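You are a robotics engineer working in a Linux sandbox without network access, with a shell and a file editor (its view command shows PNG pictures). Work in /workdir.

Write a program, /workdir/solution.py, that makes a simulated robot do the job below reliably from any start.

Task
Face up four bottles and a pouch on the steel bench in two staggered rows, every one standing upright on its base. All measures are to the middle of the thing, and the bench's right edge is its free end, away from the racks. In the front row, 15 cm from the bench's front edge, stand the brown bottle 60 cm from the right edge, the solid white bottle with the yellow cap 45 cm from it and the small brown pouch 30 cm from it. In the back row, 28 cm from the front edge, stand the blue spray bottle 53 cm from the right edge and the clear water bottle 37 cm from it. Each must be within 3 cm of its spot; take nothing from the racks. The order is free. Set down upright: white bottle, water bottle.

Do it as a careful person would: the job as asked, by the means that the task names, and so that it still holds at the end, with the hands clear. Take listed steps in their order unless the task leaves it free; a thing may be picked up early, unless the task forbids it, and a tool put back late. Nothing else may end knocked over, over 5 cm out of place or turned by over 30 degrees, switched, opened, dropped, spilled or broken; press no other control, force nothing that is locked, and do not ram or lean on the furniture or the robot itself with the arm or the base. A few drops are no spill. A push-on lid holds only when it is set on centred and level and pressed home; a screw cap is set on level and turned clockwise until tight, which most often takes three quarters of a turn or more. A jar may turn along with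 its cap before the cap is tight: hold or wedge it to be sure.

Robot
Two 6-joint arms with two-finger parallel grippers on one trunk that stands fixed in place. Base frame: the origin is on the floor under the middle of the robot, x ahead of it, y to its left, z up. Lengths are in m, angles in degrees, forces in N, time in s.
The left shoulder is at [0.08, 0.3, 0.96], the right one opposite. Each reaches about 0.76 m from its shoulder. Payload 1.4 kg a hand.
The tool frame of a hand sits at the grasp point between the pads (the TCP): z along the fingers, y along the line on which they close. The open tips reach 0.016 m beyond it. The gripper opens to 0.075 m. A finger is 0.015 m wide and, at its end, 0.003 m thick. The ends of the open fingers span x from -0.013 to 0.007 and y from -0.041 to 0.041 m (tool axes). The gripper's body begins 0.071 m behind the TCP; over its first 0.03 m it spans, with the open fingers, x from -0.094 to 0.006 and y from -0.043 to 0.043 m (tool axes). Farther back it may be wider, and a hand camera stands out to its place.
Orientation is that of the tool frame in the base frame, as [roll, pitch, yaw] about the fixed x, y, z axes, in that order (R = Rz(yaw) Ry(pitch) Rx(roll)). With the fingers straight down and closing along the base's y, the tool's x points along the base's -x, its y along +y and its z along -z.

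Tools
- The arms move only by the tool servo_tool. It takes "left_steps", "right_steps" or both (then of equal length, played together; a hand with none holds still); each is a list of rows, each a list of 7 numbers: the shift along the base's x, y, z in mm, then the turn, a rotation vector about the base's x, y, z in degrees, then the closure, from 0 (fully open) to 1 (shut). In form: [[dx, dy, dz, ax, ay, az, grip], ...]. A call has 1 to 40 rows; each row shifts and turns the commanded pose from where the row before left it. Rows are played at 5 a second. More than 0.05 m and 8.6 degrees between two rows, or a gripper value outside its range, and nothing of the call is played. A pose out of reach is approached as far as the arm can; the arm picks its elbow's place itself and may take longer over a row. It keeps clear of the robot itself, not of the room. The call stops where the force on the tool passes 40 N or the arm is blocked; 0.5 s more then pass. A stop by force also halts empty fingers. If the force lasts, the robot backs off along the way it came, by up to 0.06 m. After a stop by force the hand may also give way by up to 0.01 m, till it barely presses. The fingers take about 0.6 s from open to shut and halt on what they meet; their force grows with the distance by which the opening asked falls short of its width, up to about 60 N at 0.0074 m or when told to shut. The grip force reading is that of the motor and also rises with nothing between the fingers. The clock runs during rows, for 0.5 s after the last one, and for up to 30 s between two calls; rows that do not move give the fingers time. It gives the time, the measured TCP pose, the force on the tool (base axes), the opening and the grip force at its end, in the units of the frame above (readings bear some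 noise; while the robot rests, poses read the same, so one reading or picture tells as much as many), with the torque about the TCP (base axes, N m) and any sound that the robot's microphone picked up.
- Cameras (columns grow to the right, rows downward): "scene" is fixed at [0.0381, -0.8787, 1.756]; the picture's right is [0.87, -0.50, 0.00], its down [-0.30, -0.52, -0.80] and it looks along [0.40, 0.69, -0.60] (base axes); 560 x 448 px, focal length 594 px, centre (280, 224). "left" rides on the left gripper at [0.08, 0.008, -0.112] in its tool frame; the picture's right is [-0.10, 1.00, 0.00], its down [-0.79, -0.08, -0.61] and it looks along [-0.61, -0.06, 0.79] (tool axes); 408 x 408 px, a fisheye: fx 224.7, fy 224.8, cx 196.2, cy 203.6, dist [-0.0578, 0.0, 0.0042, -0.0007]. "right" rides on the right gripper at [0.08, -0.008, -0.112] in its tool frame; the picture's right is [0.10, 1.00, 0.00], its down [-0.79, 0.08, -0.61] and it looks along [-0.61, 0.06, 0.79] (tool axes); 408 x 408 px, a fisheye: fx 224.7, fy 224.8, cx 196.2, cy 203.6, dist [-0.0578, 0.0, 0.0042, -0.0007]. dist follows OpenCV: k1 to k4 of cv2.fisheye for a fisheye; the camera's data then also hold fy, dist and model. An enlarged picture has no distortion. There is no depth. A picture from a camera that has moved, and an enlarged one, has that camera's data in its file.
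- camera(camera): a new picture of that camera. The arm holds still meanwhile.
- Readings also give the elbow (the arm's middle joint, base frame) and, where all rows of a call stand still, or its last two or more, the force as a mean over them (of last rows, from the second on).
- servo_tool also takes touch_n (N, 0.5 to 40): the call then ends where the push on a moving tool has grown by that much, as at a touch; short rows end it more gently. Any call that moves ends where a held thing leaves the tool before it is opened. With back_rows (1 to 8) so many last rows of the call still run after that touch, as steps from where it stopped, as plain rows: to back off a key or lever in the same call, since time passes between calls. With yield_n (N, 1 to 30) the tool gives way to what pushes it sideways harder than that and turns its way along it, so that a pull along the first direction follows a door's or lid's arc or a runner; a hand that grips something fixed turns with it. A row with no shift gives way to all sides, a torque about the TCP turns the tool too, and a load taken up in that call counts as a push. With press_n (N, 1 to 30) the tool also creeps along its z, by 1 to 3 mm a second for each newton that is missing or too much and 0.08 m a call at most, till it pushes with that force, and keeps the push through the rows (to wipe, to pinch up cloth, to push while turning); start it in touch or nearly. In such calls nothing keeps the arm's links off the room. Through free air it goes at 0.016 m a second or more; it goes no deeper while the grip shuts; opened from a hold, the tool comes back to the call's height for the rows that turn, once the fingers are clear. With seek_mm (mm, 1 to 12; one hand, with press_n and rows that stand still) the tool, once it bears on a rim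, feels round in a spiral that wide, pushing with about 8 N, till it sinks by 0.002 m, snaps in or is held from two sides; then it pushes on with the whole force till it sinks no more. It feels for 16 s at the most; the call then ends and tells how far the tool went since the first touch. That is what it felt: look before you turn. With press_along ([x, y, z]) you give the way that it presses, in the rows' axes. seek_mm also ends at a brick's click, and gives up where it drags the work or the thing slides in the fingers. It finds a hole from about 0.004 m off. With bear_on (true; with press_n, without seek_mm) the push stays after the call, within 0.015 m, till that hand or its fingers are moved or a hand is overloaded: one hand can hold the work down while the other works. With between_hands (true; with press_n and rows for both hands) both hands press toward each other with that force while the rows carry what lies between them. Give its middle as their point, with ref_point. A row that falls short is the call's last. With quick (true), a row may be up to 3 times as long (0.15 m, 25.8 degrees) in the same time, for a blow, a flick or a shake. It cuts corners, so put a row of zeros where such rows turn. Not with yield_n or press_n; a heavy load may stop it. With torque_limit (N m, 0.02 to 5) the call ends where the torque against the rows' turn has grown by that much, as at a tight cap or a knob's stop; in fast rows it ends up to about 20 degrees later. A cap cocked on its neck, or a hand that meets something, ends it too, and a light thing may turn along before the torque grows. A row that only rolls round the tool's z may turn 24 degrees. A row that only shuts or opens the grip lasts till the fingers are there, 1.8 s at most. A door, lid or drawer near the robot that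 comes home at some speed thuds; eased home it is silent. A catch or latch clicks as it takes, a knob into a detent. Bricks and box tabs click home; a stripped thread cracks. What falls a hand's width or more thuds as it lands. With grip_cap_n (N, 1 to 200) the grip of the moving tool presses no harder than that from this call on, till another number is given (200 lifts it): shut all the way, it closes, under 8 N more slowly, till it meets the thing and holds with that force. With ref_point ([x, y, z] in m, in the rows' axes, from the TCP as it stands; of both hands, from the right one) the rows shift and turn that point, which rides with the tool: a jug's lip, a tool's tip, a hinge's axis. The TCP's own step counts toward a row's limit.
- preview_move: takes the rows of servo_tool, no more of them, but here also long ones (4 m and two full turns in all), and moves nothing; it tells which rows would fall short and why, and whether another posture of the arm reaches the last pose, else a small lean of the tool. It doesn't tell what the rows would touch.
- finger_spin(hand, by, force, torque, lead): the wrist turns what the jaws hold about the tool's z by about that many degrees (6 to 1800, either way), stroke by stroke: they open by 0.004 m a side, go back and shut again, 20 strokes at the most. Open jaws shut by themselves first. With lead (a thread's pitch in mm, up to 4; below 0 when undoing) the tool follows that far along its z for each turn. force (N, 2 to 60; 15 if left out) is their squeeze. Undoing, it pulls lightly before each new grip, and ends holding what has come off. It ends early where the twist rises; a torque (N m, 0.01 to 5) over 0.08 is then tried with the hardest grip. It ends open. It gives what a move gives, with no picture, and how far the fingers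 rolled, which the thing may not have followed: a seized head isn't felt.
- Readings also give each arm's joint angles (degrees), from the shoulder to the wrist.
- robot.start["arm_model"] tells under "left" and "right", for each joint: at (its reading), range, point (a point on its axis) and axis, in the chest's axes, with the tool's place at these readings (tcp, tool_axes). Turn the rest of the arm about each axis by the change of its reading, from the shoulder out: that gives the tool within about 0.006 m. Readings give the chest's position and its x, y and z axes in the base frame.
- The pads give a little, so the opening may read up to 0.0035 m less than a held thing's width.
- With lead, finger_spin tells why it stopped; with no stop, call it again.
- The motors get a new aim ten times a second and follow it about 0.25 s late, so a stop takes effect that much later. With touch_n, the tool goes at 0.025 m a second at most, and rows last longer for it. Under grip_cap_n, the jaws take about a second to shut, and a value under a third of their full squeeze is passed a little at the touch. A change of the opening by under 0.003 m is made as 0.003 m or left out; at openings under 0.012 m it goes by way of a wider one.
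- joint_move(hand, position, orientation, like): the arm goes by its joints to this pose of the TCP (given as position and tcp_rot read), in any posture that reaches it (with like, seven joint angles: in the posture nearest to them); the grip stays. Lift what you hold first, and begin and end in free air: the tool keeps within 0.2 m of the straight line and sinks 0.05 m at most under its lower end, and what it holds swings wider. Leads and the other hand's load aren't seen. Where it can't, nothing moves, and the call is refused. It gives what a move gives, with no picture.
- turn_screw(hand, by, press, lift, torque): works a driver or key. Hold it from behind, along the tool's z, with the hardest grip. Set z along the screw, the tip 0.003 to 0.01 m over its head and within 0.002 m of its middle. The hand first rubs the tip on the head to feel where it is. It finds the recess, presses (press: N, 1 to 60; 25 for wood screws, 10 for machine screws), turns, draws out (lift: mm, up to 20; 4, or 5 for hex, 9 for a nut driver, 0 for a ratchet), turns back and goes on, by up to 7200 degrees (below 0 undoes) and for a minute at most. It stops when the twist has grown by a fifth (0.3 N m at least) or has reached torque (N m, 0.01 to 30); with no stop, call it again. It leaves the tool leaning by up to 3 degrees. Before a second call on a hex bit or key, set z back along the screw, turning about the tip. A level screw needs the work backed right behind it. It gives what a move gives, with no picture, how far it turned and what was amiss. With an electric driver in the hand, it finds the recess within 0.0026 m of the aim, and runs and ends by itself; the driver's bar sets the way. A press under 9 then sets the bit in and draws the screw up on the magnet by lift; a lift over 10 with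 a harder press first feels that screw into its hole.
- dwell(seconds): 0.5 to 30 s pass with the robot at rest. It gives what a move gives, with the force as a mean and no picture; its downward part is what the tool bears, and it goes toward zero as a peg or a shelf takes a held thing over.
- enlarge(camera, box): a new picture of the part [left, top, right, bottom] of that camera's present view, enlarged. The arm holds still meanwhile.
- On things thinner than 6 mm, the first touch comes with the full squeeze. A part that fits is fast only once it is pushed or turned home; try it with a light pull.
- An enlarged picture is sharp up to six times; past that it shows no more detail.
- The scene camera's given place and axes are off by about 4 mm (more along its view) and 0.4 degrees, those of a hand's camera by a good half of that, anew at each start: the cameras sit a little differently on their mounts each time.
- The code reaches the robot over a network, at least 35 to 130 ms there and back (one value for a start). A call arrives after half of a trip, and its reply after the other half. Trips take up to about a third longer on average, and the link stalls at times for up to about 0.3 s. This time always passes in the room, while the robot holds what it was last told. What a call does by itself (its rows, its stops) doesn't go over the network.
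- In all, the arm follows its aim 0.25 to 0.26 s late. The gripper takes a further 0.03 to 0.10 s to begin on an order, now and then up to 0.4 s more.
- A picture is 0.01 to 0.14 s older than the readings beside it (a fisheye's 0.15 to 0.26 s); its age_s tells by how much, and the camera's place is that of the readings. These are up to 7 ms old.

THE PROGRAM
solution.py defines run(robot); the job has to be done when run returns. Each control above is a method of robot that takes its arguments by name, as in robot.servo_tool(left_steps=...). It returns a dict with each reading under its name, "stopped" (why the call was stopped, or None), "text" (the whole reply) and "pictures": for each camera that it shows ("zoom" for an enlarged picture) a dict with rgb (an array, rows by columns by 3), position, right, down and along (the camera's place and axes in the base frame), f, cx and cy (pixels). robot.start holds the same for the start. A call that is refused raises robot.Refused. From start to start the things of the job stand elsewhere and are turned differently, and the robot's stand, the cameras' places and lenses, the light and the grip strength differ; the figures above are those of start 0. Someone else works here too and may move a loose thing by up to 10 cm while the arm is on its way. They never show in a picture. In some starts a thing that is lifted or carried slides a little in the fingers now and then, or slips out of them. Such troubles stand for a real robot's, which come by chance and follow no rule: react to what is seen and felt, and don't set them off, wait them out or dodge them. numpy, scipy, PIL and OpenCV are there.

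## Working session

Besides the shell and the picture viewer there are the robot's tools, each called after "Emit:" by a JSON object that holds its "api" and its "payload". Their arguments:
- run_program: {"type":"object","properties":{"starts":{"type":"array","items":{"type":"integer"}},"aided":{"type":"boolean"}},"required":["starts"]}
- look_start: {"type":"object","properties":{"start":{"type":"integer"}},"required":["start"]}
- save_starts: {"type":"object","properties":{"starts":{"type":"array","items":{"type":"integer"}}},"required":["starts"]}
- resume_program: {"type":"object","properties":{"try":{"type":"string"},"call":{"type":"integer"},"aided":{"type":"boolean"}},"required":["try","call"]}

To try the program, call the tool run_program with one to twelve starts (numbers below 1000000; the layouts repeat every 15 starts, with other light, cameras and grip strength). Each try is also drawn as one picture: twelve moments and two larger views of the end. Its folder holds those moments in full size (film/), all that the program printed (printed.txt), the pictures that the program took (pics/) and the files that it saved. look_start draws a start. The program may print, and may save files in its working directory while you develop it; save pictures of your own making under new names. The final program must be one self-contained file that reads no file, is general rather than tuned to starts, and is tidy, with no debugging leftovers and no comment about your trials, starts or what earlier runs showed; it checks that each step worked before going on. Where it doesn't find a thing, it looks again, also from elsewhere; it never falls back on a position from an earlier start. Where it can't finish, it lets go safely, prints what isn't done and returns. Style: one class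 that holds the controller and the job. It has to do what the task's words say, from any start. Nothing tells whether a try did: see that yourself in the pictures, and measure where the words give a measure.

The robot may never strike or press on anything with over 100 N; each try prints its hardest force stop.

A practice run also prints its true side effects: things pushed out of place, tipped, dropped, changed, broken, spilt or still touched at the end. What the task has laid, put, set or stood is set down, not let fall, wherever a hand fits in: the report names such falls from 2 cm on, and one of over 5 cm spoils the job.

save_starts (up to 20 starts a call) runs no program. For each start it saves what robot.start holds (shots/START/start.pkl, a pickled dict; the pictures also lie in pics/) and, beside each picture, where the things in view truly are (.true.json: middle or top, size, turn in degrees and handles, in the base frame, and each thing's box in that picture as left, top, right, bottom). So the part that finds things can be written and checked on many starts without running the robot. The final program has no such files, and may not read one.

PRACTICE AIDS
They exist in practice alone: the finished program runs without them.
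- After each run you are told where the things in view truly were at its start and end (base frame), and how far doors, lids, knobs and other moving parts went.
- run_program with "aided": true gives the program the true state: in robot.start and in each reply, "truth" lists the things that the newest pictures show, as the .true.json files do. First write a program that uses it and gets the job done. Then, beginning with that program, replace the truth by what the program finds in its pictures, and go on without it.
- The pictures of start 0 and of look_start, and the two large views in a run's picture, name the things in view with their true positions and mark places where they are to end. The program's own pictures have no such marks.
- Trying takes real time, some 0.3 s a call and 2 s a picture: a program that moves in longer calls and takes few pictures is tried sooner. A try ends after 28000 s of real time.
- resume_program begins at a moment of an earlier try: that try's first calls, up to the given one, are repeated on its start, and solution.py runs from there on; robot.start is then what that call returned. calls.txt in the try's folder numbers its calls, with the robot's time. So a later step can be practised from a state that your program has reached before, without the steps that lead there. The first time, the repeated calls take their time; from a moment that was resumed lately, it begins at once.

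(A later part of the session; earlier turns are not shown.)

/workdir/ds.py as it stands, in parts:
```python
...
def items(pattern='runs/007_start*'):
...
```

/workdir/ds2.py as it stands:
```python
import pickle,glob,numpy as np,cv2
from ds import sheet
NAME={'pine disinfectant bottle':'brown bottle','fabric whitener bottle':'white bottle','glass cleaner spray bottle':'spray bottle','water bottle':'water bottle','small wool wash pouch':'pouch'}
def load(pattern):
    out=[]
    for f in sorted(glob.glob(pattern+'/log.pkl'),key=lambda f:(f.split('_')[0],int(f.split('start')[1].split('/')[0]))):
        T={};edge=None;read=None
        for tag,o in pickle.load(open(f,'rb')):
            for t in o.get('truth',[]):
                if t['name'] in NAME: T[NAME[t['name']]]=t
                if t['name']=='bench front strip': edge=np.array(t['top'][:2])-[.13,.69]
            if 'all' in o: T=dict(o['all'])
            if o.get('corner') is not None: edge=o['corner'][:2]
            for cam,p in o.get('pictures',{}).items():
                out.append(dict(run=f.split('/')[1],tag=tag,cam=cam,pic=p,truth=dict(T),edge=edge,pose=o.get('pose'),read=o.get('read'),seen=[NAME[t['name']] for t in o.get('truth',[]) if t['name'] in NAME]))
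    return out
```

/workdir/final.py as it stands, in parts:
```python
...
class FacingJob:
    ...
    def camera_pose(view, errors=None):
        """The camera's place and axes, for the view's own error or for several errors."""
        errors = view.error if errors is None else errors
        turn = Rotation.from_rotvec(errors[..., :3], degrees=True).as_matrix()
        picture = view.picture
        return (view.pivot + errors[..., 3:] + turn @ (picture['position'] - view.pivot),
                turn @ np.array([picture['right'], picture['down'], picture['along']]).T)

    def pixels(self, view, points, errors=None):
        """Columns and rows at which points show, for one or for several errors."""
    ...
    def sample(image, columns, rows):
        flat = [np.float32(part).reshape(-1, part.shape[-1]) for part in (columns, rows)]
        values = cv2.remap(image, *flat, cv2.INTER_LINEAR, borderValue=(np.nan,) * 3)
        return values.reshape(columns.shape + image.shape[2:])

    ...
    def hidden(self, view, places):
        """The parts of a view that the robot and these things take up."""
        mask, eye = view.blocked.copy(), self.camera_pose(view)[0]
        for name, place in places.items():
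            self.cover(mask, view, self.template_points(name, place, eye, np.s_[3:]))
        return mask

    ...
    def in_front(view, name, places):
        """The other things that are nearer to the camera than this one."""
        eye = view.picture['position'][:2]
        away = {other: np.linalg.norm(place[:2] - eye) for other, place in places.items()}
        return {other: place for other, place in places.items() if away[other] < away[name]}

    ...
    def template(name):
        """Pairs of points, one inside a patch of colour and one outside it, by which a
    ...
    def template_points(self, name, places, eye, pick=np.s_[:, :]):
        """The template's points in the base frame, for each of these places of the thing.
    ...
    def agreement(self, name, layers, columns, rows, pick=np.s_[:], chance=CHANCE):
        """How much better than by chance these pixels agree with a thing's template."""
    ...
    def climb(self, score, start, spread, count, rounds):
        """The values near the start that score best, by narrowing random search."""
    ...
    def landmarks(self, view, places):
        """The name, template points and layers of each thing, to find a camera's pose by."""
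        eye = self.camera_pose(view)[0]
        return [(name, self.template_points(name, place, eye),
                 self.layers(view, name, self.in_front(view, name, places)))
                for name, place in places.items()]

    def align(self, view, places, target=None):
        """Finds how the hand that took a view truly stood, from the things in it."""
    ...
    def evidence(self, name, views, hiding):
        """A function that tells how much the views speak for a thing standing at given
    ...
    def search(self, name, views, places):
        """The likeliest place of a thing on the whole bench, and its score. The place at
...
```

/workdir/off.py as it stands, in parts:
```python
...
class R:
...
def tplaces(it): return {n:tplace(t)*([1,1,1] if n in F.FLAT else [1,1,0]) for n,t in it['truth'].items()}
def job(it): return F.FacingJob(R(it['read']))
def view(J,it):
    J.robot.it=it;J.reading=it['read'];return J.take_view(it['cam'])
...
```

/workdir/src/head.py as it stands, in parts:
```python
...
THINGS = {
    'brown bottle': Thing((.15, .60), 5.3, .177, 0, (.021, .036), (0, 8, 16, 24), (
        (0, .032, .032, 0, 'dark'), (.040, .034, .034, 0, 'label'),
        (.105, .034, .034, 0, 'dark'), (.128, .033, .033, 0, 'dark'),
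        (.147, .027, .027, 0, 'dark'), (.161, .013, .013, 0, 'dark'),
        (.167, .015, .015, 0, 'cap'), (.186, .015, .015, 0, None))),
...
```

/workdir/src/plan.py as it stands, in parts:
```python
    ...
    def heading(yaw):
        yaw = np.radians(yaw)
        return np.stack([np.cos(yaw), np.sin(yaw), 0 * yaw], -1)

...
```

View /workdir/runs/021_start55/film.png

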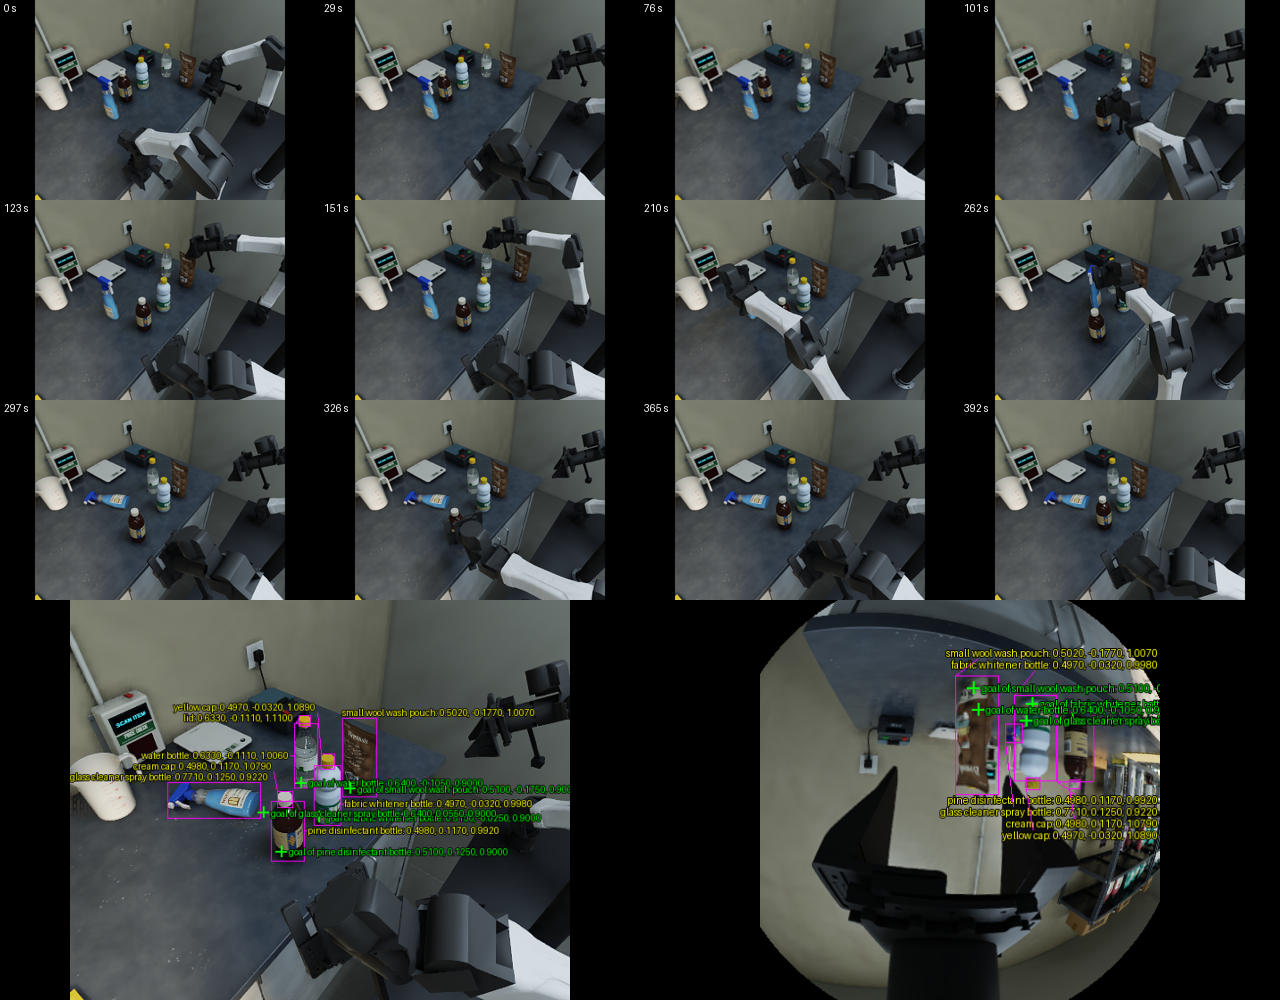

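```bash
cd /workdir && cut -c1-200 runs/021_start55/log.txt | head -62 | grep -E "see|spray" | sed -E 's/bro [^ ]+ whi [^ ]+ //' ; for s in 52 53; do echo; grep -E "see|spray" runs/021_start$s/log.txt | sed -E 's/bro [^ ]+ whi [^ ]+ //' | cut -c1-160; done
```

```text
  3.9 r  35   see pou 1.9(-12,-1,-6) spr 1.2(4,-3,-48) wat 1.1(-2,-10) l[2,-2,0,-4,1,2] r[-1,1,-2,-15,4,12] 
  3.9 r  58   see pou 2.0(-7,2,-6) spr 1.2(11,-4,-46) wat 1.1(4,-10) l[2,-2,0,2,1,2] r[-1,1,-3,-15,11,13] 
 19.0 r  79   see pou 1.5(-8,4,-5) spr 1.5(13,-4,-55) wat 1.0(3,-9) l[2,0,0,0,0,-2] r[-1,2,-3,-23,9,13] 
 28.4 r 100   see pou 1.5(-8,3,-6) spr 1.2(10,-3,-43) wat 1.1(4,-10) l[2,-2,0,0,1,2] r[-1,1,-4,-20,12,13] 
 38.9 r 140   see pou 2.0(-8,2,-6) spr 1.3(12,-4,-47) wat 1.0(4,-11) l[2,-2,0,3,1,2] r[-1,1,-3,-20,10,14] 
 38.9 r 150 plan [('white', [0.15, 0.45]), ('brown', [0.15, 0.6]), ('pouch', [0.12, 0.1]), ('water', [0.28, 0.37]), ('pouch', [0.15, 0.3]), ('spray', [0.28, 0.53])]
 54.0 r 173   see pou 0.7(-5,-5,-5) spr 1.2(11,-4,-46) wat 0.4(4,-12) l[2,-2,0,1,0,1] r[-1,1,-1,-1,-10,-3] 
 75.9 r 221   see pou 1.9(-4,-3,-4) spr 1.0(10,-3,-45) wat 1.0(4,-10) l[2,-2,0,0,1,-1] r[-1,-1,-1,-9,-3,1] 
 85.0 r 245   see pou 1.3(-3,-5,-4) spr 0.8(10,-3,-45) wat 0.7(4,-11) l[1,-3,0,5,-8,4] r[-2,-1,-1,-9,-4,7] 
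107.8 r 295   see pou 1.9(-4,-4,-4) spr 1.0(10,-3,-47) wat 1.0(4,-10) l[2,-2,0,0,1,-2] r[-2,-1,-1,-9,-4,4] 
114.8 r 310   see pou 1.6(-4,-3,-5) spr 0.9(9,-2,-47) wat 0.8(5,-11) l[2,-2,0,-2,2,-3] r[-1,1,-2,-8,-3,0] 
134.5 r 371   see pou 1.7(-2,-4,9) spr 1.0(8,-2,-44) wat 1.1(3,-10) l[2,-2,0,-1,1,-2] r[-1,-1,-1,-8,-3,0] 
142.9 r 389   see pou 0.9(-2,-6,1) spr 0.8(9,-2,-45) wat 1.0(4,-10) l[2,-2,0,-1,2,0] r[0,-1,-5,-4,-4,-4] 
164.9 r 437   see pou 1.7(-3,-2,10) spr 0.9(10,-2,-47) wat 1.2(4,-7) l[2,-2,0,-1,2,-2] r[-1,-1,-1,-4,-6,-2] 
171.6 r 451   see pou 1.7(-2,-2,8) spr 1.0(8,-2,-46) wat 1.3(4,-8) l[2,-2,0,-3,3,-3] r[-1,0,-2,-9,-4,-2] 
193.3 r 517   see pou 1.8(-1,-2,4) spr 1.0(9,-2,-46) wat 0.7(5,-8) l[2,-2,0,-3,0,-3] r[-1,-1,-1,-7,-2,-1] 
201.9 r 536   see pou 1.4(1,-4,5) spr 0.9(12,-2,2) wat 0.7(4,-9) l[0,-3,1,7,2,-1] r[-1,-1,-1,-10,-4,-1] 
210.3 r 548 grasp spray bottle left [  0.682   0.167   1.123 -45.635   8.   ] True gap 0.0229 err [1. 1. 3.] pushed [ 9. -6.  1.] 0
223.5 r 570 moved spray bottle True off [-0. -9.] 0 -59.0
223.5 r 582   see pou 1.8(-2,-2,3) spr 0.8(4,-12,32) wat 0.7(6,-9) l[2,-3,0,1,1,-2] r[-1,0,-2,-7,0,5] 
223.5 r 585 plan [('brown', [0.12, 0.67]), ('spray', [0.28, 0.53]), ('brown', [0.15, 0.6])]
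234.1 r 603   see pou 1.7(-1,-3,3) spr 0.6(3,-13,34) wat 0.9(6,-9) l[1,-3,1,1,-5,2] r[-2,0,-2,-9,-1,7] 
253.0 r 721   see pou 1.9(1,-7,3) spr 1.0(5,-13,32) wat 0.8(5,-8) l[2,-2,0,0,-1,-2] r[-2,0,-1,-9,-8,6] 
261.8 r 833   see pou 1.0(2,-7,2) spr 1.1(5,-9,1) wat 0.5(10,-13) l[1,-1,2,2,-10,5] r[-2,0,-1,-11,-8,6] 
270.5 r 928 grasp spray bottle left [  0.639   0.027   1.123 -16.68    8.   ] False gap 0.0 err [ 0. -3.  2.] pushed [11.  6.  2.] 6
277.6 r 996 moved spray bottle False off [137.  80.] 93 -66.0
277.6 r1009   see pou 1.8(1,-6,4) spr 0.0(-132,-98,8) wat 0.7(6,-10) l[2,-2,0,-1,-1,-2] r[-2,0,-1,-9,-7,6] UNSEEN {'spray bottle'}
286.9 r1128   see pou 1.0(3,-1,7) spr 0.0(-132,-98,8) wat 0.8(8,-11) l[2,0,0,2,4,-4] r[-1,1,-1,-10,-6,8] UNSEEN {'spray bottle'}
296.6 r1191   see pou 1.5(2,-8,3) spr 0.0(-132,-98,8) wat 0.7(5,-8) l[2,-3,-1,1,3,-4] r[-1,0,-1,-10,-8,8] UNSEEN {'spray bottle'}
305.6 r1246   see pou 1.3(4,-6,4) spr 0.0(-132,-98,8) wat 1.0(4,-7) l[2,-2,0,0,0,0] r[-2,1,-1,-5,-4,9] UNSEEN {'spray bottle'}
314.7 r1300   see pou 1.7(2,-5,4) spr 0.0(-132,-98,8) wat 0.5(5,-9) l[1,-3,0,0,-4,0] r[-2,0,-1,-7,-3,9] UNSEEN {'spray bottle'}
326.4 r1373   see pou 1.7(0,-6,3) spr 0.0(-132,-98,8) wat 0.8(5,-9) l[1,-2,1,1,-3,2] r[-2,1,-1,-10,-5,12] UNSEEN {'spray bottle'}
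345.5 r1445   see pou 1.9(1,-6,3) spr 0.0(-132,-98,8) wat 0.7(6,-9) l[2,-3,0,-1,3,-4] r[-2,1,-2,-12,-4,12] UNSEEN {'spray bottle'}
354.7 r1460   see pou 1.2(-3,-2,6) spr 0.0(-132,-98,8) wat 0.7(7,-10) l[1,0,0,2,6,-5] r[-2,1,-2,-14,-1,10] UNSEEN {'spray bottle'}
364.5 r1474   see pou 1.3(-9,10,1) spr 0.0(-132,-98,8) wat 0.6(5,-8) l[1,-3,0,2,3,-3] r[-1,0,-1,-9,-7,8] UNSEEN {'spray bottle'}
373.6 r1488   see pou 1.2(-1,-8,7) spr 0.0(-132,-98,8) wat 1.0(5,-9) l[1,-2,-1,1,4,0] r[-2,1,-1,-4,-4,9] UNSEEN {'spray bottle'}
383.1 r1501   see pou 1.7(3,-6,4) spr 0.0(-132,-98,8) wat 1.0(5,-8) l[1,-3,0,-1,-4,-1] r[-2,0,-1,-5,-4,9] UNSEEN {'spray bottle'}

  3.5 r  15   see pou 2.2(-7,-3,-5) spr 1.7(0,-7,1) wat 1.0(-2,-8) l[-4,1,1,2,-10,0] r[-2,-3,0,-9,0,22] 
  3.5 r  26   see pou 2.3(-3,2,-6) spr 1.7(4,-5,0) wat 1.1(1,-4) l[-4,1,1,5,-9,0] r[-2,-3,-1,-8,6,24] 
 17.5 r  42   see pou 1.6(-1,7,-5) spr 1.7(4,-4,-6) wat 1.1(1,-4) l[-5,-1,1,3,-6,-2] r[-3,-2,-1,-16,-3,21] 
 26.7 r  57   see pou 1.7(-2,6,-7) spr 1.6(4,-5,-1) wat 0.8(1,-4) l[-3,2,1,5,-5,4] r[-1,-3,-1,-14,10,22] 
 36.0 r  84   see pou 2.4(-3,4,-7) spr 1.7(4,-5,0) wat 1.1(1,-5) l[-3,1,1,5,-10,1] r[-2,-3,-1,-10,5,23] 
 36.0 r 111 plan [('white', [0.15, 0.45]), ('brown', [0.15, 0.6]), ('pouch', [0.12, 0.1]), ('water', [0.28, 0.37]), ('pouch', [0.15, 0.3]), ('spray', [0.28, 0.5
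 55.0 r 149   see pou 0.9(-2,-2,-9) spr 1.5(4,-5,0) wat 1.0(1,-5) l[-4,1,1,2,-12,3] r[0,-3,1,-5,0,14] 
 76.7 r 208   see pou 2.2(-2,3,-6) spr 1.3(4,-5,1) wat 1.1(1,-4) l[-4,0,1,5,-10,-4] r[-2,-4,0,-6,3,14] 
 86.0 r 235   see pou 1.3(-2,2,-5) spr 0.8(4,-4,-3) wat 1.3(1,-4) l[-2,3,1,5,0,-8] r[-2,-4,0,-6,5,19] 
106.8 r 303   see pou 2.3(-2,4,-6) spr 1.2(4,-4,-2) wat 1.1(1,-3) l[-4,0,1,1,-7,-7] r[-2,-4,0,-6,6,17] 
114.2 r 321   see pou 2.1(-3,3,-4) spr 1.1(4,-4,-2) wat 1.0(1,-3) l[-4,-1,1,-1,-6,-9] r[0,-4,0,-4,7,10] 
132.6 r 374   see pou 1.7(1,1,8) spr 1.2(4,-4,-1) wat 1.1(1,-4) l[-4,0,1,1,-6,-7] r[-1,-5,0,-5,-1,10] 
141.0 r 393   see pou 0.7(0,1,4) spr 1.0(3,-3,-4) wat 1.2(1,-4) l[-4,0,1,3,-7,-4] r[-1,-4,1,-13,-1,13] 
160.7 r 443   see pou 1.6(1,2,13) spr 1.2(4,-3,-1) wat 1.0(1,-4) l[-4,0,1,2,-8,-5] r[-1,-5,1,-2,1,10] 
167.9 r 459   see pou 1.8(0,1,11) spr 1.1(4,-3,-3) wat 1.3(1,-4) l[-4,0,1,0,-7,-9] r[-2,-3,0,-4,4,19] 
188.1 r 523   see pou 1.9(4,3,3) spr 1.1(4,-2,-4) wat 0.7(2,-4) l[-4,-1,2,0,-10,-8] r[-3,-4,1,-10,8,13] 
196.0 r 540   see pou 1.3(3,2,3) spr 1.3(4,-3,-0) wat 0.9(1,-5) l[-3,-1,2,-8,0,-11] r[-2,-5,0,-8,3,9] 
204.2 r 554 grasp spray bottle left [  0.609   0.249   1.123 -14.335  16.   ] True gap 0.0229 err [-0.  0.  2.] pushed [1. 2. 0.] 0
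217.0 r 578 moved spray bottle True off [-5. 16.] 0 -59.0
217.0 r 587   see pou 2.0(5,8,4) spr 1.4(3,-4,3) wat 0.5(1,-4) l[-3,0,3,-7,-12,-7] r[-2,-4,-2,-16,8,11] 
224.6 r 604   see pou 1.9(4,5,4) spr 1.2(2,-4,3) wat 0.9(1,-4) l[-4,-1,3,-8,-8,-9] r[1,-4,-3,-9,15,8] 
242.8 r 660   see pou 2.0(4,9,4) spr 1.3(2,-3,3) wat 0.5(1,-4) l[-3,-1,4,-9,-13,-7] r[-2,-4,0,-13,15,13] 
250.5 r 677   see pou 2.0(4,9,3) spr 1.5(2,-2,5) wat 0.4(1,-5) l[-2,0,2,5,-3,-9] r[-2,-4,-1,-12,8,11] 
269.9 r 727   see pou 1.9(1,4,4) spr 1.4(2,-3,3) wat 0.5(1,-4) l[-4,-1,2,-4,-8,-6] r[-2,-4,-1,-12,6,11] 
269.9 r 727 plan [('spray', [0.28, 0.53])]
278.4 r 748   see pou 1.5(3,5,3) spr 1.4(2,-4,3) wat 0.9(1,-5) l[-3,3,0,4,-2,-4] r[-2,-4,-1,-13,4,12] 
286.6 r 759 grasp spray bottle left [  0.588   0.111   1.123 -56.19   16.   ] True gap 0.0228 err [ 0. -1.  2.] pushed [-1. -1.  1.] 1
297.1 r 778 moved spray bottle True off [ 3. 12.] 0 -55.0
297.1 r 786   see pou 2.0(4,9,4) spr 1.3(2,-3,5) wat 0.5(1,-4) l[-3,-1,3,-7,-13,-6] r[-2,-4,-1,-13,9,12] 

  3.5 r  11   see pou 2.2(-11,-5,-4) spr 1.7(-4,-6,-1) wat 1.3(-7,-7) l[4,-1,-1,-9,-1,5] r[-1,-2,0,-8,-5,17] 
  3.5 r  22   see pou 2.3(-5,-4,-4) spr 1.7(3,-2,-2) wat 1.4(0,-5) l[4,-1,0,-6,2,6] r[-2,-2,0,-3,-4,18] 
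 18.1 r  36   see pou 1.4(-6,-5,-3) spr 1.8(3,-3,-4) wat 1.3(0,-5) l[4,1,-1,-6,3,0] r[-2,-1,0,-6,-6,16] 
 27.8 r  51   see pou 1.7(-5,-5,-3) spr 1.7(3,-2,-2) wat 1.3(0,-5) l[3,-2,-1,-5,3,5] r[-1,-1,0,0,-2,22] 
 38.9 r  72   see pou 2.2(-6,-4,-4) spr 1.7(3,-3,-2) wat 1.4(0,-5) l[4,-2,0,-6,3,5] r[-1,-1,0,-2,-3,20] 
 38.9 r 105 plan [('white', [0.15, 0.45]), ('pouch', [0.12, 0.1]), ('water', [0.28, 0.37]), ('pouch', [0.15, 0.3]), ('brown', [0.12, 0.57]), ('spray', [0.28, 0.
 61.2 r 150   see pou 1.5(-4,-4,-5) spr 0.7(2,-3,-3) wat 1.6(0,-5) l[3,-2,1,-4,-2,1] r[-2,-2,0,-1,-3,19] 
 83.5 r 215   see pou 2.1(-6,-4,-3) spr 1.3(3,-2,-2) wat 1.4(0,-5) l[4,-2,-1,-5,4,2] r[-1,-3,0,-1,-3,10] 
 91.2 r 238   see pou 1.7(-5,-4,-5) spr 1.3(3,-2,-3) wat 1.0(0,-5) l[3,-2,-1,-5,5,1] r[-1,-2,0,-4,-1,9] 
110.8 r 313   see pou 1.7(-4,-4,3) spr 1.3(3,-2,-3) wat 1.4(0,-5) l[4,-2,-1,-4,6,1] r[-1,-3,0,-1,-2,6] 
120.2 r 332   see pou 1.0(-4,-4,2) spr 1.1(3,-2,-3) wat 1.2(0,-5) l[4,-1,-1,-4,5,3] r[-1,-3,-1,-7,0,8] 
142.4 r 383   see pou 1.7(-3,-4,2) spr 1.3(3,-3,-2) wat 1.3(1,-4) l[3,-2,-1,-3,6,1] r[-1,-3,0,-4,-1,6] 
149.7 r 400   see pou 1.4(-3,-4,3) spr 1.2(3,-3,-3) wat 1.6(1,-4) l[3,-2,-1,-4,7,-2] r[-1,-1,-1,-7,-3,15] 
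170.9 r 469   see pou 2.0(2,-4,4) spr 1.3(3,-3,-2) wat 0.7(2,-3) l[3,-2,0,-5,3,-1] r[-1,-3,0,-2,-4,8] 
179.9 r 487   see pou 1.3(-1,-6,4) spr 1.0(3,-3,2) wat 1.0(2,-3) l[3,-1,2,-3,-4,3] r[-2,-3,0,-4,-4,12] 
201.7 r 628   see pou 2.1(-2,-7,5) spr 1.3(3,-3,-2) wat 0.6(0,-4) l[4,-2,-1,-2,8,-1] r[-2,-4,0,-5,-2,7] 
209.9 r 730   see pou 1.3(-2,-7,5) spr 1.3(3,-2,-4) wat 0.9(1,-5) l[3,0,1,-3,1,3] r[-1,-4,0,-4,-3,5] 
218.8 r 825 grasp spray bottle left [  0.618   0.223   1.123 -12.354  24.   ] True gap 0.0228 err [ 1. -0.  1.] pushed [ 2. -3.  1.] 0
231.1 r 963 moved spray bottle True off [8. 6.] 0 -42.0
231.1 r 977   see pou 2.1(2,-4,3) spr 1.4(3,-3,-0) wat 0.6(-0,-5) l[4,-3,0,-6,4,0] r[-1,-3,0,-4,-2,6] 
238.6 r1076   see pou 2.1(1,-5,4) spr 1.3(2,-3,2) wat 0.6(1,-4) l[2,-3,1,-2,4,2] r[-1,-3,0,-4,-3,9] 
257.1 r1195   see pou 2.1(3,-3,4) spr 1.1(2,-3,0) wat 0.5(-0,-5) l[3,-3,0,-9,2,-4] r[-2,-3,0,-5,-1,11] 
```

```bash
cd /workdir && export OMP_NUM_THREADS=1 OPENBLAS_NUM_THREADS=1 && cat > t18.py <<'EOF'
from off import *
import sys
I=[i for i in load('runs/021_start55') if i['tag']!='held']
G=[I[k:k+3] for k in range(0,len(I),3)]
n='spray bottle'
ims=[]
for k in (0,2,3,4,15,16,19):
    g=G[k];J=job(g[0]);P=tplaces(g[2]);V=[view(J,it) for it in g]
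    for v in V:
        if v.camera=='scene':
            marks=J.landmarks(v,P);v.error=J.climb(lambda e:sum(J.agreement(m,l,*J.pixels(v,p,e)) for m,p,l in marks)-.01*np.square(e/F.SCENE_ERROR).sum(1),v.error,F.SCENE_ERROR,100,6)
        else: J.align(v,P)
    hid=[J.in_front(v,n,P) for v in V];sc=J.evidence(n,V,hid)
    print(k,g[0]['tag'],P[n])
    for d in range(-75,76,15):
        q=J.climb(sc,P[n]+[0,0,d],[.006,.006,0],48,6)
        print('   ',d,'%.2f'%sc(q),['%.2f'%J.evidence(n,[v],[h])(q) for v,h in zip(V,hid)],((q-P[n])*1e3)[:2].round())
    if k in (0,16):
        for v in V[:2]:
            x,y=[float(a[0]) for a in J.pixels(v,np.array([[*P[n][:2],1.02]]))]
            z=4;im=v.picture['rgb'];im=cv2.resize(im,None,fx=z,fy=z,interpolation=cv2.INTER_CUBIC);raw=im.copy()
            p=J.template_points(n,P[n],J.camera_pose(v)[0])[2:].mean(0)
            for a,b in zip(*J.pixels(v,p)): cv2.circle(im,(int((a+.5)*z),int((b+.5)*z)),1,(255,0,255),-1)
            for m in (raw,im):
                c=cv2.getRectSubPix(m,(200,520),(x*z,y*z));ims.append(c if v.camera=='scene' else c[::-1,::-1])
cv2.imwrite('v.png',np.hstack(ims)[...,::-1])
EOF
python t18.py
```

```text
0 first [0.67  0.169 0.   ]
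    -75 1.07 ['0.34', '0.20', '0.53'] [5. 5.]
    -60 1.17 ['0.42', '0.28', '0.47'] [4. 3.]
    -45 1.26 ['0.43', '0.37', '0.46'] [2. 3.]
    -30 1.17 ['0.29', '0.38', '0.50'] [1. 2.]
    -15 1.28 ['0.33', '0.38', '0.57'] [-0.  1.]
    0 1.52 ['0.50', '0.39', '0.63'] [1. 1.]
    15 1.38 ['0.43', '0.35', '0.60'] [ 2. -2.]
    30 1.12 ['0.34', '0.24', '0.54'] [ 1. -2.]
    45 1.01 ['0.30', '0.19', '0.52'] [ 2. -3.]
    60 0.98 ['0.27', '0.17', '0.54'] [ 4. -4.]
    75 0.98 ['0.24', '0.17', '0.57'] [ 6. -5.]
2 first [0.67  0.169 0.   ]
    -75 1.33 ['0.33', '0.37', '0.63'] [4. 5.]
    -60 1.45 ['0.41', '0.47', '0.57'] [3. 4.]
    -45 1.46 ['0.43', '0.48', '0.54'] [2. 4.]
    -30 1.31 ['0.29', '0.47', '0.55'] [-0.  1.]
    -15 1.42 ['0.33', '0.49', '0.60'] [-0.  2.]
    0 1.66 ['0.49', '0.51', '0.65'] [0. 1.]
    15 1.45 ['0.43', '0.40', '0.61'] [ 2. -1.]
    30 1.17 ['0.34', '0.30', '0.53'] [ 1. -2.]
    45 1.04 ['0.29', '0.27', '0.47'] [ 2. -2.]
    60 0.99 ['0.26', '0.26', '0.47'] [ 3. -4.]
    75 1.03 ['0.23', '0.27', '0.52'] [ 5. -4.]
3 first [0.67  0.169 0.   ]
    -75 1.05 ['0.34', '0.16', '0.55'] [5. 5.]
    -60 1.13 ['0.42', '0.22', '0.50'] [4. 4.]
    -45 1.24 ['0.43', '0.32', '0.49'] [3. 3.]
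    -30 1.18 ['0.29', '0.37', '0.52'] [1. 2.]
    -15 1.30 ['0.33', '0.37', '0.60'] [-0.  2.]
    0 1.53 ['0.50', '0.37', '0.66'] [1. 0.]
    15 1.40 ['0.43', '0.33', '0.64'] [ 2. -2.]
    30 1.13 ['0.34', '0.23', '0.57'] [ 0. -2.]
    45 1.00 ['0.30', '0.16', '0.54'] [ 1. -3.]
    60 0.97 ['0.27', '0.14', '0.57'] [ 3. -4.]
    75 0.98 ['0.25', '0.13', '0.60'] [ 6. -6.]
4 survey [0.67  0.169 0.   ]
    -75 1.08 ['0.34', '0.22', '0.53'] [4. 5.]
    -60 1.19 ['0.41', '0.30', '0.47'] [4. 3.]
    -45 1.27 ['0.43', '0.39', '0.46'] [3. 3.]
    -30 1.15 ['0.28', '0.40', '0.47'] [2. 2.]
    -15 1.27 ['0.33', '0.40', '0.55'] [-0.  2.]
    0 1.53 ['0.50', '0.41', '0.62'] [0. 1.]
    15 1.41 ['0.43', '0.38', '0.59'] [ 1. -2.]
    30 1.14 ['0.34', '0.26', '0.54'] [ 1. -2.]
    45 1.00 ['0.30', '0.21', '0.50'] [ 1. -3.]
    60 0.97 ['0.26', '0.19', '0.52'] [ 3. -4.]
    75 0.98 ['0.24', '0.19', '0.55'] [ 5. -4.]
15 close spray bottle [0.67  0.169 0.   ]
    -75 0.64 ['-0.01', '0.46', '0.20'] [ 8. -1.]
    -60 0.59 ['-0.02', '0.42', '0.19'] [ 8. -2.]
    -45 0.58 ['0.01', '0.39', '0.19'] [ 7. -3.]
    -30 0.65 ['-0.02', '0.47', '0.19'] [ 5. -5.]
    -15 0.75 ['-0.02', '0.56', '0.21'] [ 3. -4.]
    0 0.92 ['0.03', '0.62', '0.28'] [ 2. -0.]
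    15 0.92 ['0.03', '0.64', '0.25'] [ 0. -1.]
    30 0.73 ['0.02', '0.54', '0.18'] [-1. -4.]
    45 0.68 ['0.01', '0.49', '0.18'] [ 1. -3.]
    60 0.70 ['0.04', '0.48', '0.18'] [ 3. -6.]
    75 0.72 ['0.02', '0.50', '0.21'] [ 6. -8.]
16 survey [  0.634   0.036 -59.   ]
    -75 0.49 ['0.25', '0.08', '0.15'] [ 18. -10.]
    -60 0.52 ['0.24', '0.09', '0.19'] [14. -8.]
    -45 0.58 ['0.29', '0.09', '0.21'] [ 9. -5.]
    -30 0.65 ['0.34', '0.10', '0.21'] [ 3. -4.]
    -15 0.75 ['0.45', '0.11', '0.19'] [ 3. -1.]
    0 0.78 ['0.41', '0.18', '0.19'] [-1. -3.]
    15 0.75 ['0.37', '0.19', '0.18'] [-0. -2.]
    30 0.83 ['0.46', '0.18', '0.19'] [ 0. -5.]
    45 0.76 ['0.40', '0.17', '0.19'] [ 2. -9.]
    60 0.63 ['0.29', '0.15', '0.19'] [  5. -13.]
    75 0.55 ['0.29', '0.10', '0.16'] [ 12. -14.]
19 close spray bottle [  0.634   0.036 -59.   ]
    -75 0.71 ['0.02', '0.52', '0.17'] [29. -6.]
    -60 0.72 ['0.04', '0.48', '0.20'] [18. -5.]
    -45 0.76 ['0.06', '0.49', '0.21'] [17. -0.]
    -30 0.91 ['0.16', '0.53', '0.22'] [11.  1.]
    -15 1.00 ['0.21', '0.59', '0.20'] [4. 0.]
    0 1.10 ['0.27', '0.63', '0.20'] [ 1. -1.]
    15 1.00 ['0.27', '0.53', '0.20'] [ 2. -1.]
    30 0.88 ['0.21', '0.47', '0.20'] [ 6. -2.]
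    45 0.81 ['0.20', '0.40', '0.21'] [ 5. -6.]
    60 0.75 ['0.10', '0.44', '0.20'] [12. -9.]
    75 0.64 ['0.06', '0.51', '0.08'] [ 4. -6.]
```

View /workdir/v.png

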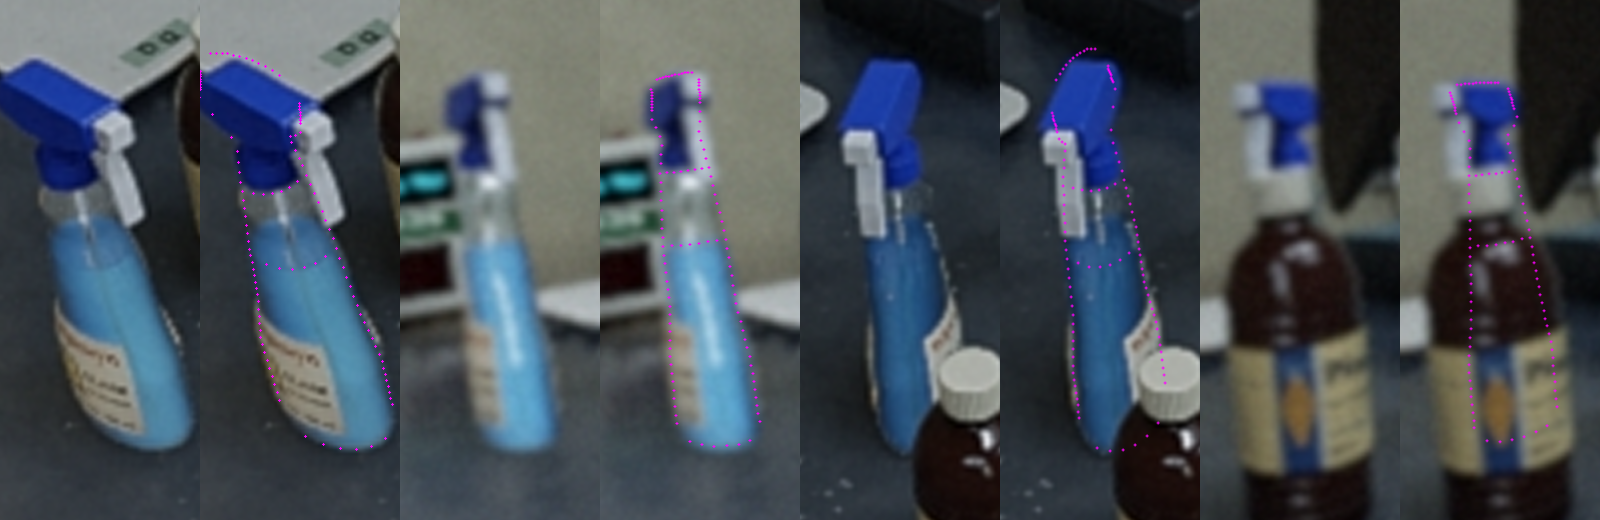

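```bash
cd /workdir && export OMP_NUM_THREADS=1 OPENBLAS_NUM_THREADS=1 && cat > mktrip.py <<'EOF'
# triples (scene,left,right) with camera errors aligned on the true places
from off import *
from multiprocessing import Pool
import glob
def run(d):
    I=[i for i in load(d) if i['tag']!='held'];G=[I[k:k+3] for k in range(0,len(I),3)];out=[]
    err={c:np.zeros(6) for c in('scene','left','right')}
    for k,g in enumerate(G):
        if [i['cam'] for i in g]!=['scene','left','right'] or len(g[2]['truth'])<5 or k in(1,2,3): continue
        if any((t.get('tilt') or 0)>10 for t in g[2]['truth'].values()): continue
        J=job(g[0]);J.errors=dict(err);P=tplaces(g[2]);V=[view(J,it) for it in g]
        for v in V:
            if v.camera=='scene':
                marks=J.landmarks(v,P);v.error=J.climb(lambda e:sum(J.agreement(m,l,*J.pixels(v,p,e)) for m,p,l in marks)-.01*np.square(e/F.SCENE_ERROR).sum(1),v.error,F.SCENE_ERROR,100,6)
            else: J.align(v,P)
            err[v.camera]=v.error
        out.append((g,dict(err)))
    return out
if __name__=='__main__':
    cv2.setNumThreads(1)
    with Pool(2) as p: R=p.map(run,sorted(glob.glob('runs/021_start*')),1)
    T=sum(R,[]);print(len(T));pickle.dump(T,open('trip.pkl','wb'))
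EOF
time python mktrip.py
cat > land.py <<'EOF'
import glob,re,numpy as np,sys,collections
num=lambda s:[float(x) for x in re.findall(r'-?\d+\.?\d*',s)]
D=collections.defaultdict(list)
for f in sum([sorted(glob.glob('runs/%s_start*/log.txt'%r)) for r in sys.argv[1:]],[]):
    L=open(f).read().split('\n')
    for i,l in enumerate(L):
        m=re.search(r'moved (.*) True off \[(.*?)\]',l)
        if not m: continue
        n=m[1];off=np.array(num(m[2]));j=max(k for k in range(i) if ' grasp ' in L[k]);g=num(re.search(r'\[(.*?)\]',L[j])[1]);c=num(re.search(r'carry \[(.*?)\]',L[i-1])[1])
        e=np.array(num(re.search(n[:3]+r' [\d.]+\((.*?)\)',L[j-1])[1]))[:2]
        e2=np.array(num(re.search(n[:3]+r' [\d.]+\((.*?)\)',L[i+1])[1]))[:2]
        a=np.radians(c[3]);R=np.array([[np.cos(a),np.sin(a)],[-np.sin(a),np.cos(a)]])
        D[n,g[4]].append([*(R@(off+e2)),*e2,g[0]-c[0]])
for k in sorted(D):
    A=np.array(D[k]);print(k,len(A),'seen off (along,across)',A[:,:2].mean(0).round(1),A[:,:2].std(0).round(1),'see err',A[:,2:4].mean(0).round(1),A[:,2:4].std(0).round(1))
EOF
python land.py 019 021
```

```text
209
('brown bottle', 0.0) 13 seen off (along,across) [-3.7 -2.4] [2.5 3.2] see err [ 0.6 -0.1] [3.3 3.4]
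('brown bottle', 8.0) 7 seen off (along,across) [-4.9 -5.4] [2.4 3.5] see err [0.7 2.4] [3.9 4.9]
('brown bottle', 16.0) 11 seen off (along,across) [-2.3 -1.5] [3.1 3.6] see err [ 1.2 -3. ] [2.7 2.7]
('brown bottle', 24.0) 1 seen off (along,across) [-2.5  4.7] [0. 0.] see err [ 3. -5.] [0. 0.]
('pouch', 24.0) 47 seen off (along,across) [11.2 -0.7] [14.2  7.4] see err [-0.6 -1.4] [4.2 6.1]
('pouch', 32.0) 5 seen off (along,across) [ 4.  -0.8] [7.5 7. ] see err [-0.4 -3.6] [5.1 6.1]
('pouch', 40.0) 5 seen off (along,across) [10.3 -2.3] [4.5 5. ] see err [ 1.8 -1. ] [3.  2.8]
('spray bottle', 0.0) 8 seen off (along,across) [-2.6  1. ] [2.6 2.2] see err [-1.6  0.4] [4.3 4.8]
('spray bottle', 8.0) 11 seen off (along,across) [ 3.2 -4.4] [6.6 2.8] see err [ 2.3 -0.5] [3.9 4.1]
('spray bottle', 16.0) 8 seen off (along,across) [-2.   0.4] [6.  9.5] see err [ 2.6 -1.4] [1.9 2.3]
('spray bottle', 24.0) 2 seen off (along,across) [4.6 7.3] [1.5 2.3] see err [ 3.5 -5.5] [0.5 2.5]
('water bottle', 0.0) 3 seen off (along,across) [-2.5 -1.3] [2.4 2.8] see err [1.7 0. ] [2.5 4.3]
('water bottle', 8.0) 5 seen off (along,across) [-1.6 -2.9] [2.8 6.2] see err [ 2.2 -2. ] [4.1 3.6]
('water bottle', 16.0) 9 seen off (along,across) [ 3.8 -5.9] [4.5 5.7] see err [ 1.7 -1.9] [4.1 3.9]
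('water bottle', 24.0) 6 seen off (along,across) [ 5.  -1.6] [1.5 5.6] see err [0.2 0.3] [2.5 5.2]
('white bottle', 0.0) 12 seen off (along,across) [-4.2 -2.1] [1.7 2.9] see err [ 1.4 -1.2] [3.6 3.5]
('white bottle', 8.0) 5 seen off (along,across) [ 1.4 -2.7] [3.  5.5] see err [ 0.8 -0.6] [2.9 4.2]
('white bottle', 16.0) 4 seen off (along,across) [4.1 7.2] [1.5 8.1] see err [ 0.8 -3. ] [1.6 2.9]
('white bottle', 24.0) 1 seen off (along,across) [3.3 6.2] [0. 0.] see err [-1.  2.] [0. 0.]
real	1m20.962s
user	2m28.896s
sys	0m3.070s
```

```bash
cd /workdir && export OMP_NUM_THREADS=1 OPENBLAS_NUM_THREADS=1 && cat > t19.py <<'EOF'
from off import *
T=pickle.load(open('trip.pkl','rb'));n='spray bottle'
x,y,z=np.mgrid[-.06:.06:.002,-.03:.03:.002,.16:.26:.002]
S=np.zeros(x.shape);N=np.zeros(x.shape);ims=[]
for g,err in T[::2]:
    J=job(g[0]);J.errors=err;P=tplaces(g[2]);p=P[n];a=J.heading(p[2]);b=np.cross(F.UP,a)
    pts=np.array([*p[:2],.9])+x[...,None]*a+y[...,None]*b+z[...,None]*F.UP
    for it in g:
        v=view(J,it)
        if v.camera!='scene' and not it['tag'].startswith('close s'): continue
        hid=J.hidden(v,J.in_front(v,n,P));L=np.where(hid,np.nan,v.likeness['navy']).astype(np.float32)
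        s=J.sample(L,*J.pixels(v,pts));ok=~np.isnan(s);S+=np.where(ok,s,0);N+=ok
M=S/np.maximum(N,1)
side=M.max(1).T[::-1];top=M[:,:,28:38].max(2).T;front=M.max(0).T[::-1]
def big(m): 
    im=cv2.resize((m*255).astype(np.uint8),None,fx=8,fy=8,interpolation=cv2.INTER_NEAREST);im=cv2.applyColorMap(im,cv2.COLORMAP_JET);im[::40]=0;im[:,::40]=0
    return cv2.copyMakeBorder(im,0,400-len(im),0,10,0)
cv2.imwrite('v.png',np.hstack([big(side),big(top),big(front)]))
EOF
python t19.py
```

```text
(no output)
```

View /workdir/v.png

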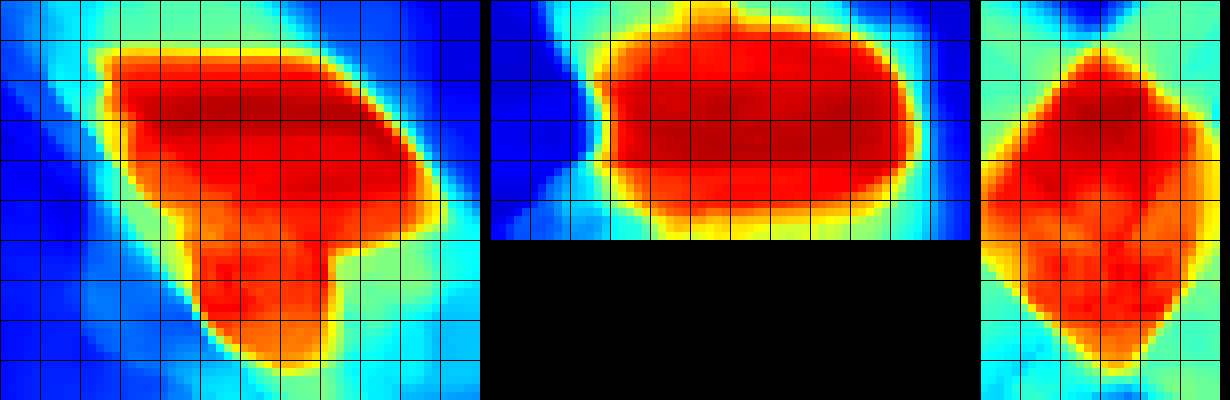

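```bash
cd /workdir && export OMP_NUM_THREADS=1 OPENBLAS_NUM_THREADS=1 && cat > t20.py <<'EOF'
from off import *
from multiprocessing import Pool
import sys
T=pickle.load(open('trip.pkl','rb'));n=sys.argv[1]
base=F.THINGS[n]
def heads(*rows): return base._replace(profile=base.profile[:-len(rows)]+rows)
VAR={'now':base}
if n=='spray bottle':
    VAR.update(a=heads((.212,.036,.0125,.011,'navy'),(.238,.027,.0125,-.005,None)),
      b=heads((.212,.038,.0125,.010,'navy'),(.238,.031,.0125,-.002,None)),
      c=heads((.212,.038,.014,.010,'navy'),(.236,.031,.014,-.002,None)),
      d=heads((.212,.040,.0125,.007,'navy'),(.235,.034,.0125,-.001,None)),
      e=heads((.212,.040,.0125,.007,'navy'),(.238,.030,.0125,-.006,None)))
D=np.arange(-70,71,10)
def one(k):
    g,err=T[k];J=job(g[0]);J.errors=err;P=tplaces(g[2]);V=[view(J,it) for it in g];out=[]
    for name,th in VAR.items():
        F.THINGS[n]=th;J.templates[n]=J.template(n)
        sc=J.evidence(n,V,[J.in_front(v,n,P) for v in V])
        Q=np.array([J.climb(sc,P[n]+[0,0,d],[.005,.005,0],24,3) for d in D]);s=sc(Q)
        out.append([s[abs(D)<=10].max(),s[abs(D)>=30].max(),D[s.argmax()],*((Q[s.argmax()]-P[n])[:2]*1e3)])
    return out
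if __name__=='__main__':
    cv2.setNumThreads(1)
    K=[k for k in range(len(T)) if k%3==0 or T[k][0][0]['tag']=='close '+n or T[k][0][0]['run'].endswith('55')]
    with Pool(2) as p: R=np.array(p.map(one,K,1))
    close=np.array([T[k][0][0]['tag']=='close '+n for k in K])
    for j,name in enumerate(VAR):
        m=R[:,j,0]-R[:,j,1]
        print(name,'true %.2f'%R[:,j,0].mean(),'margin mean %.2f'%m.mean(),'lowest',np.sort(m)[:6].round(2),'close lowest',np.sort(m[close])[:3].round(2),'yaw %.1f+-%.1f'%(R[:,j,2].mean(),R[:,j,2].std()),R[:,j,3:].mean(0).round(1),R[:,j,3:].std(0).round(1))
EOF
time python t20.py 'spray bottle'; time python t20.py pouch
```

```text
now true 1.22 margin mean 0.24 lowest [-0.04 -0.02 -0.01  0.03  0.07  0.07] close lowest [0.16 0.21 0.22] yaw -0.3+-5.9 [0.3 0.4] [0.9 1.2]
a true 1.17 margin mean 0.17 lowest [-0.1  -0.08 -0.07 -0.05 -0.04 -0.03] close lowest [0.12 0.13 0.14] yaw -2.7+-13.1 [1.4 0.3] [1.1 1.7]
b true 1.22 margin mean 0.22 lowest [-0.08 -0.08 -0.03  0.03  0.05  0.08] close lowest [0.15 0.16 0.17] yaw 0.5+-6.5 [0.9 0.1] [1.  1.6]
c true 1.22 margin mean 0.21 lowest [-0.12 -0.11 -0.03  0.03  0.05  0.05] close lowest [0.16 0.16 0.16] yaw -0.1+-6.6 [1.1 0.2] [1.  1.6]
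d true 1.25 margin mean 0.23 lowest [-0.11 -0.09 -0.02  0.04  0.07  0.08] close lowest [0.15 0.15 0.17] yaw 0.1+-7.0 [1.3 0.3] [1.4 1.8]
e true 1.18 margin mean 0.19 lowest [-0.11 -0.11 -0.04  0.    0.01  0.02] close lowest [0.08 0.12 0.12] yaw 0.1+-6.8 [1.5 0.1] [1.4 1.7]
now true 1.62 margin mean 0.48 lowest [0.08 0.08 0.08 0.15 0.18 0.2 ] close lowest [0.25 0.26 0.27] yaw 0.8+-4.2 [-1.5 -0.1] [1.6 1.3]
real	1m4.475s
user	2m3.757s
sys	0m2.427s

real	0m29.138s
user	0m52.848s
sys	0m3.411s
```

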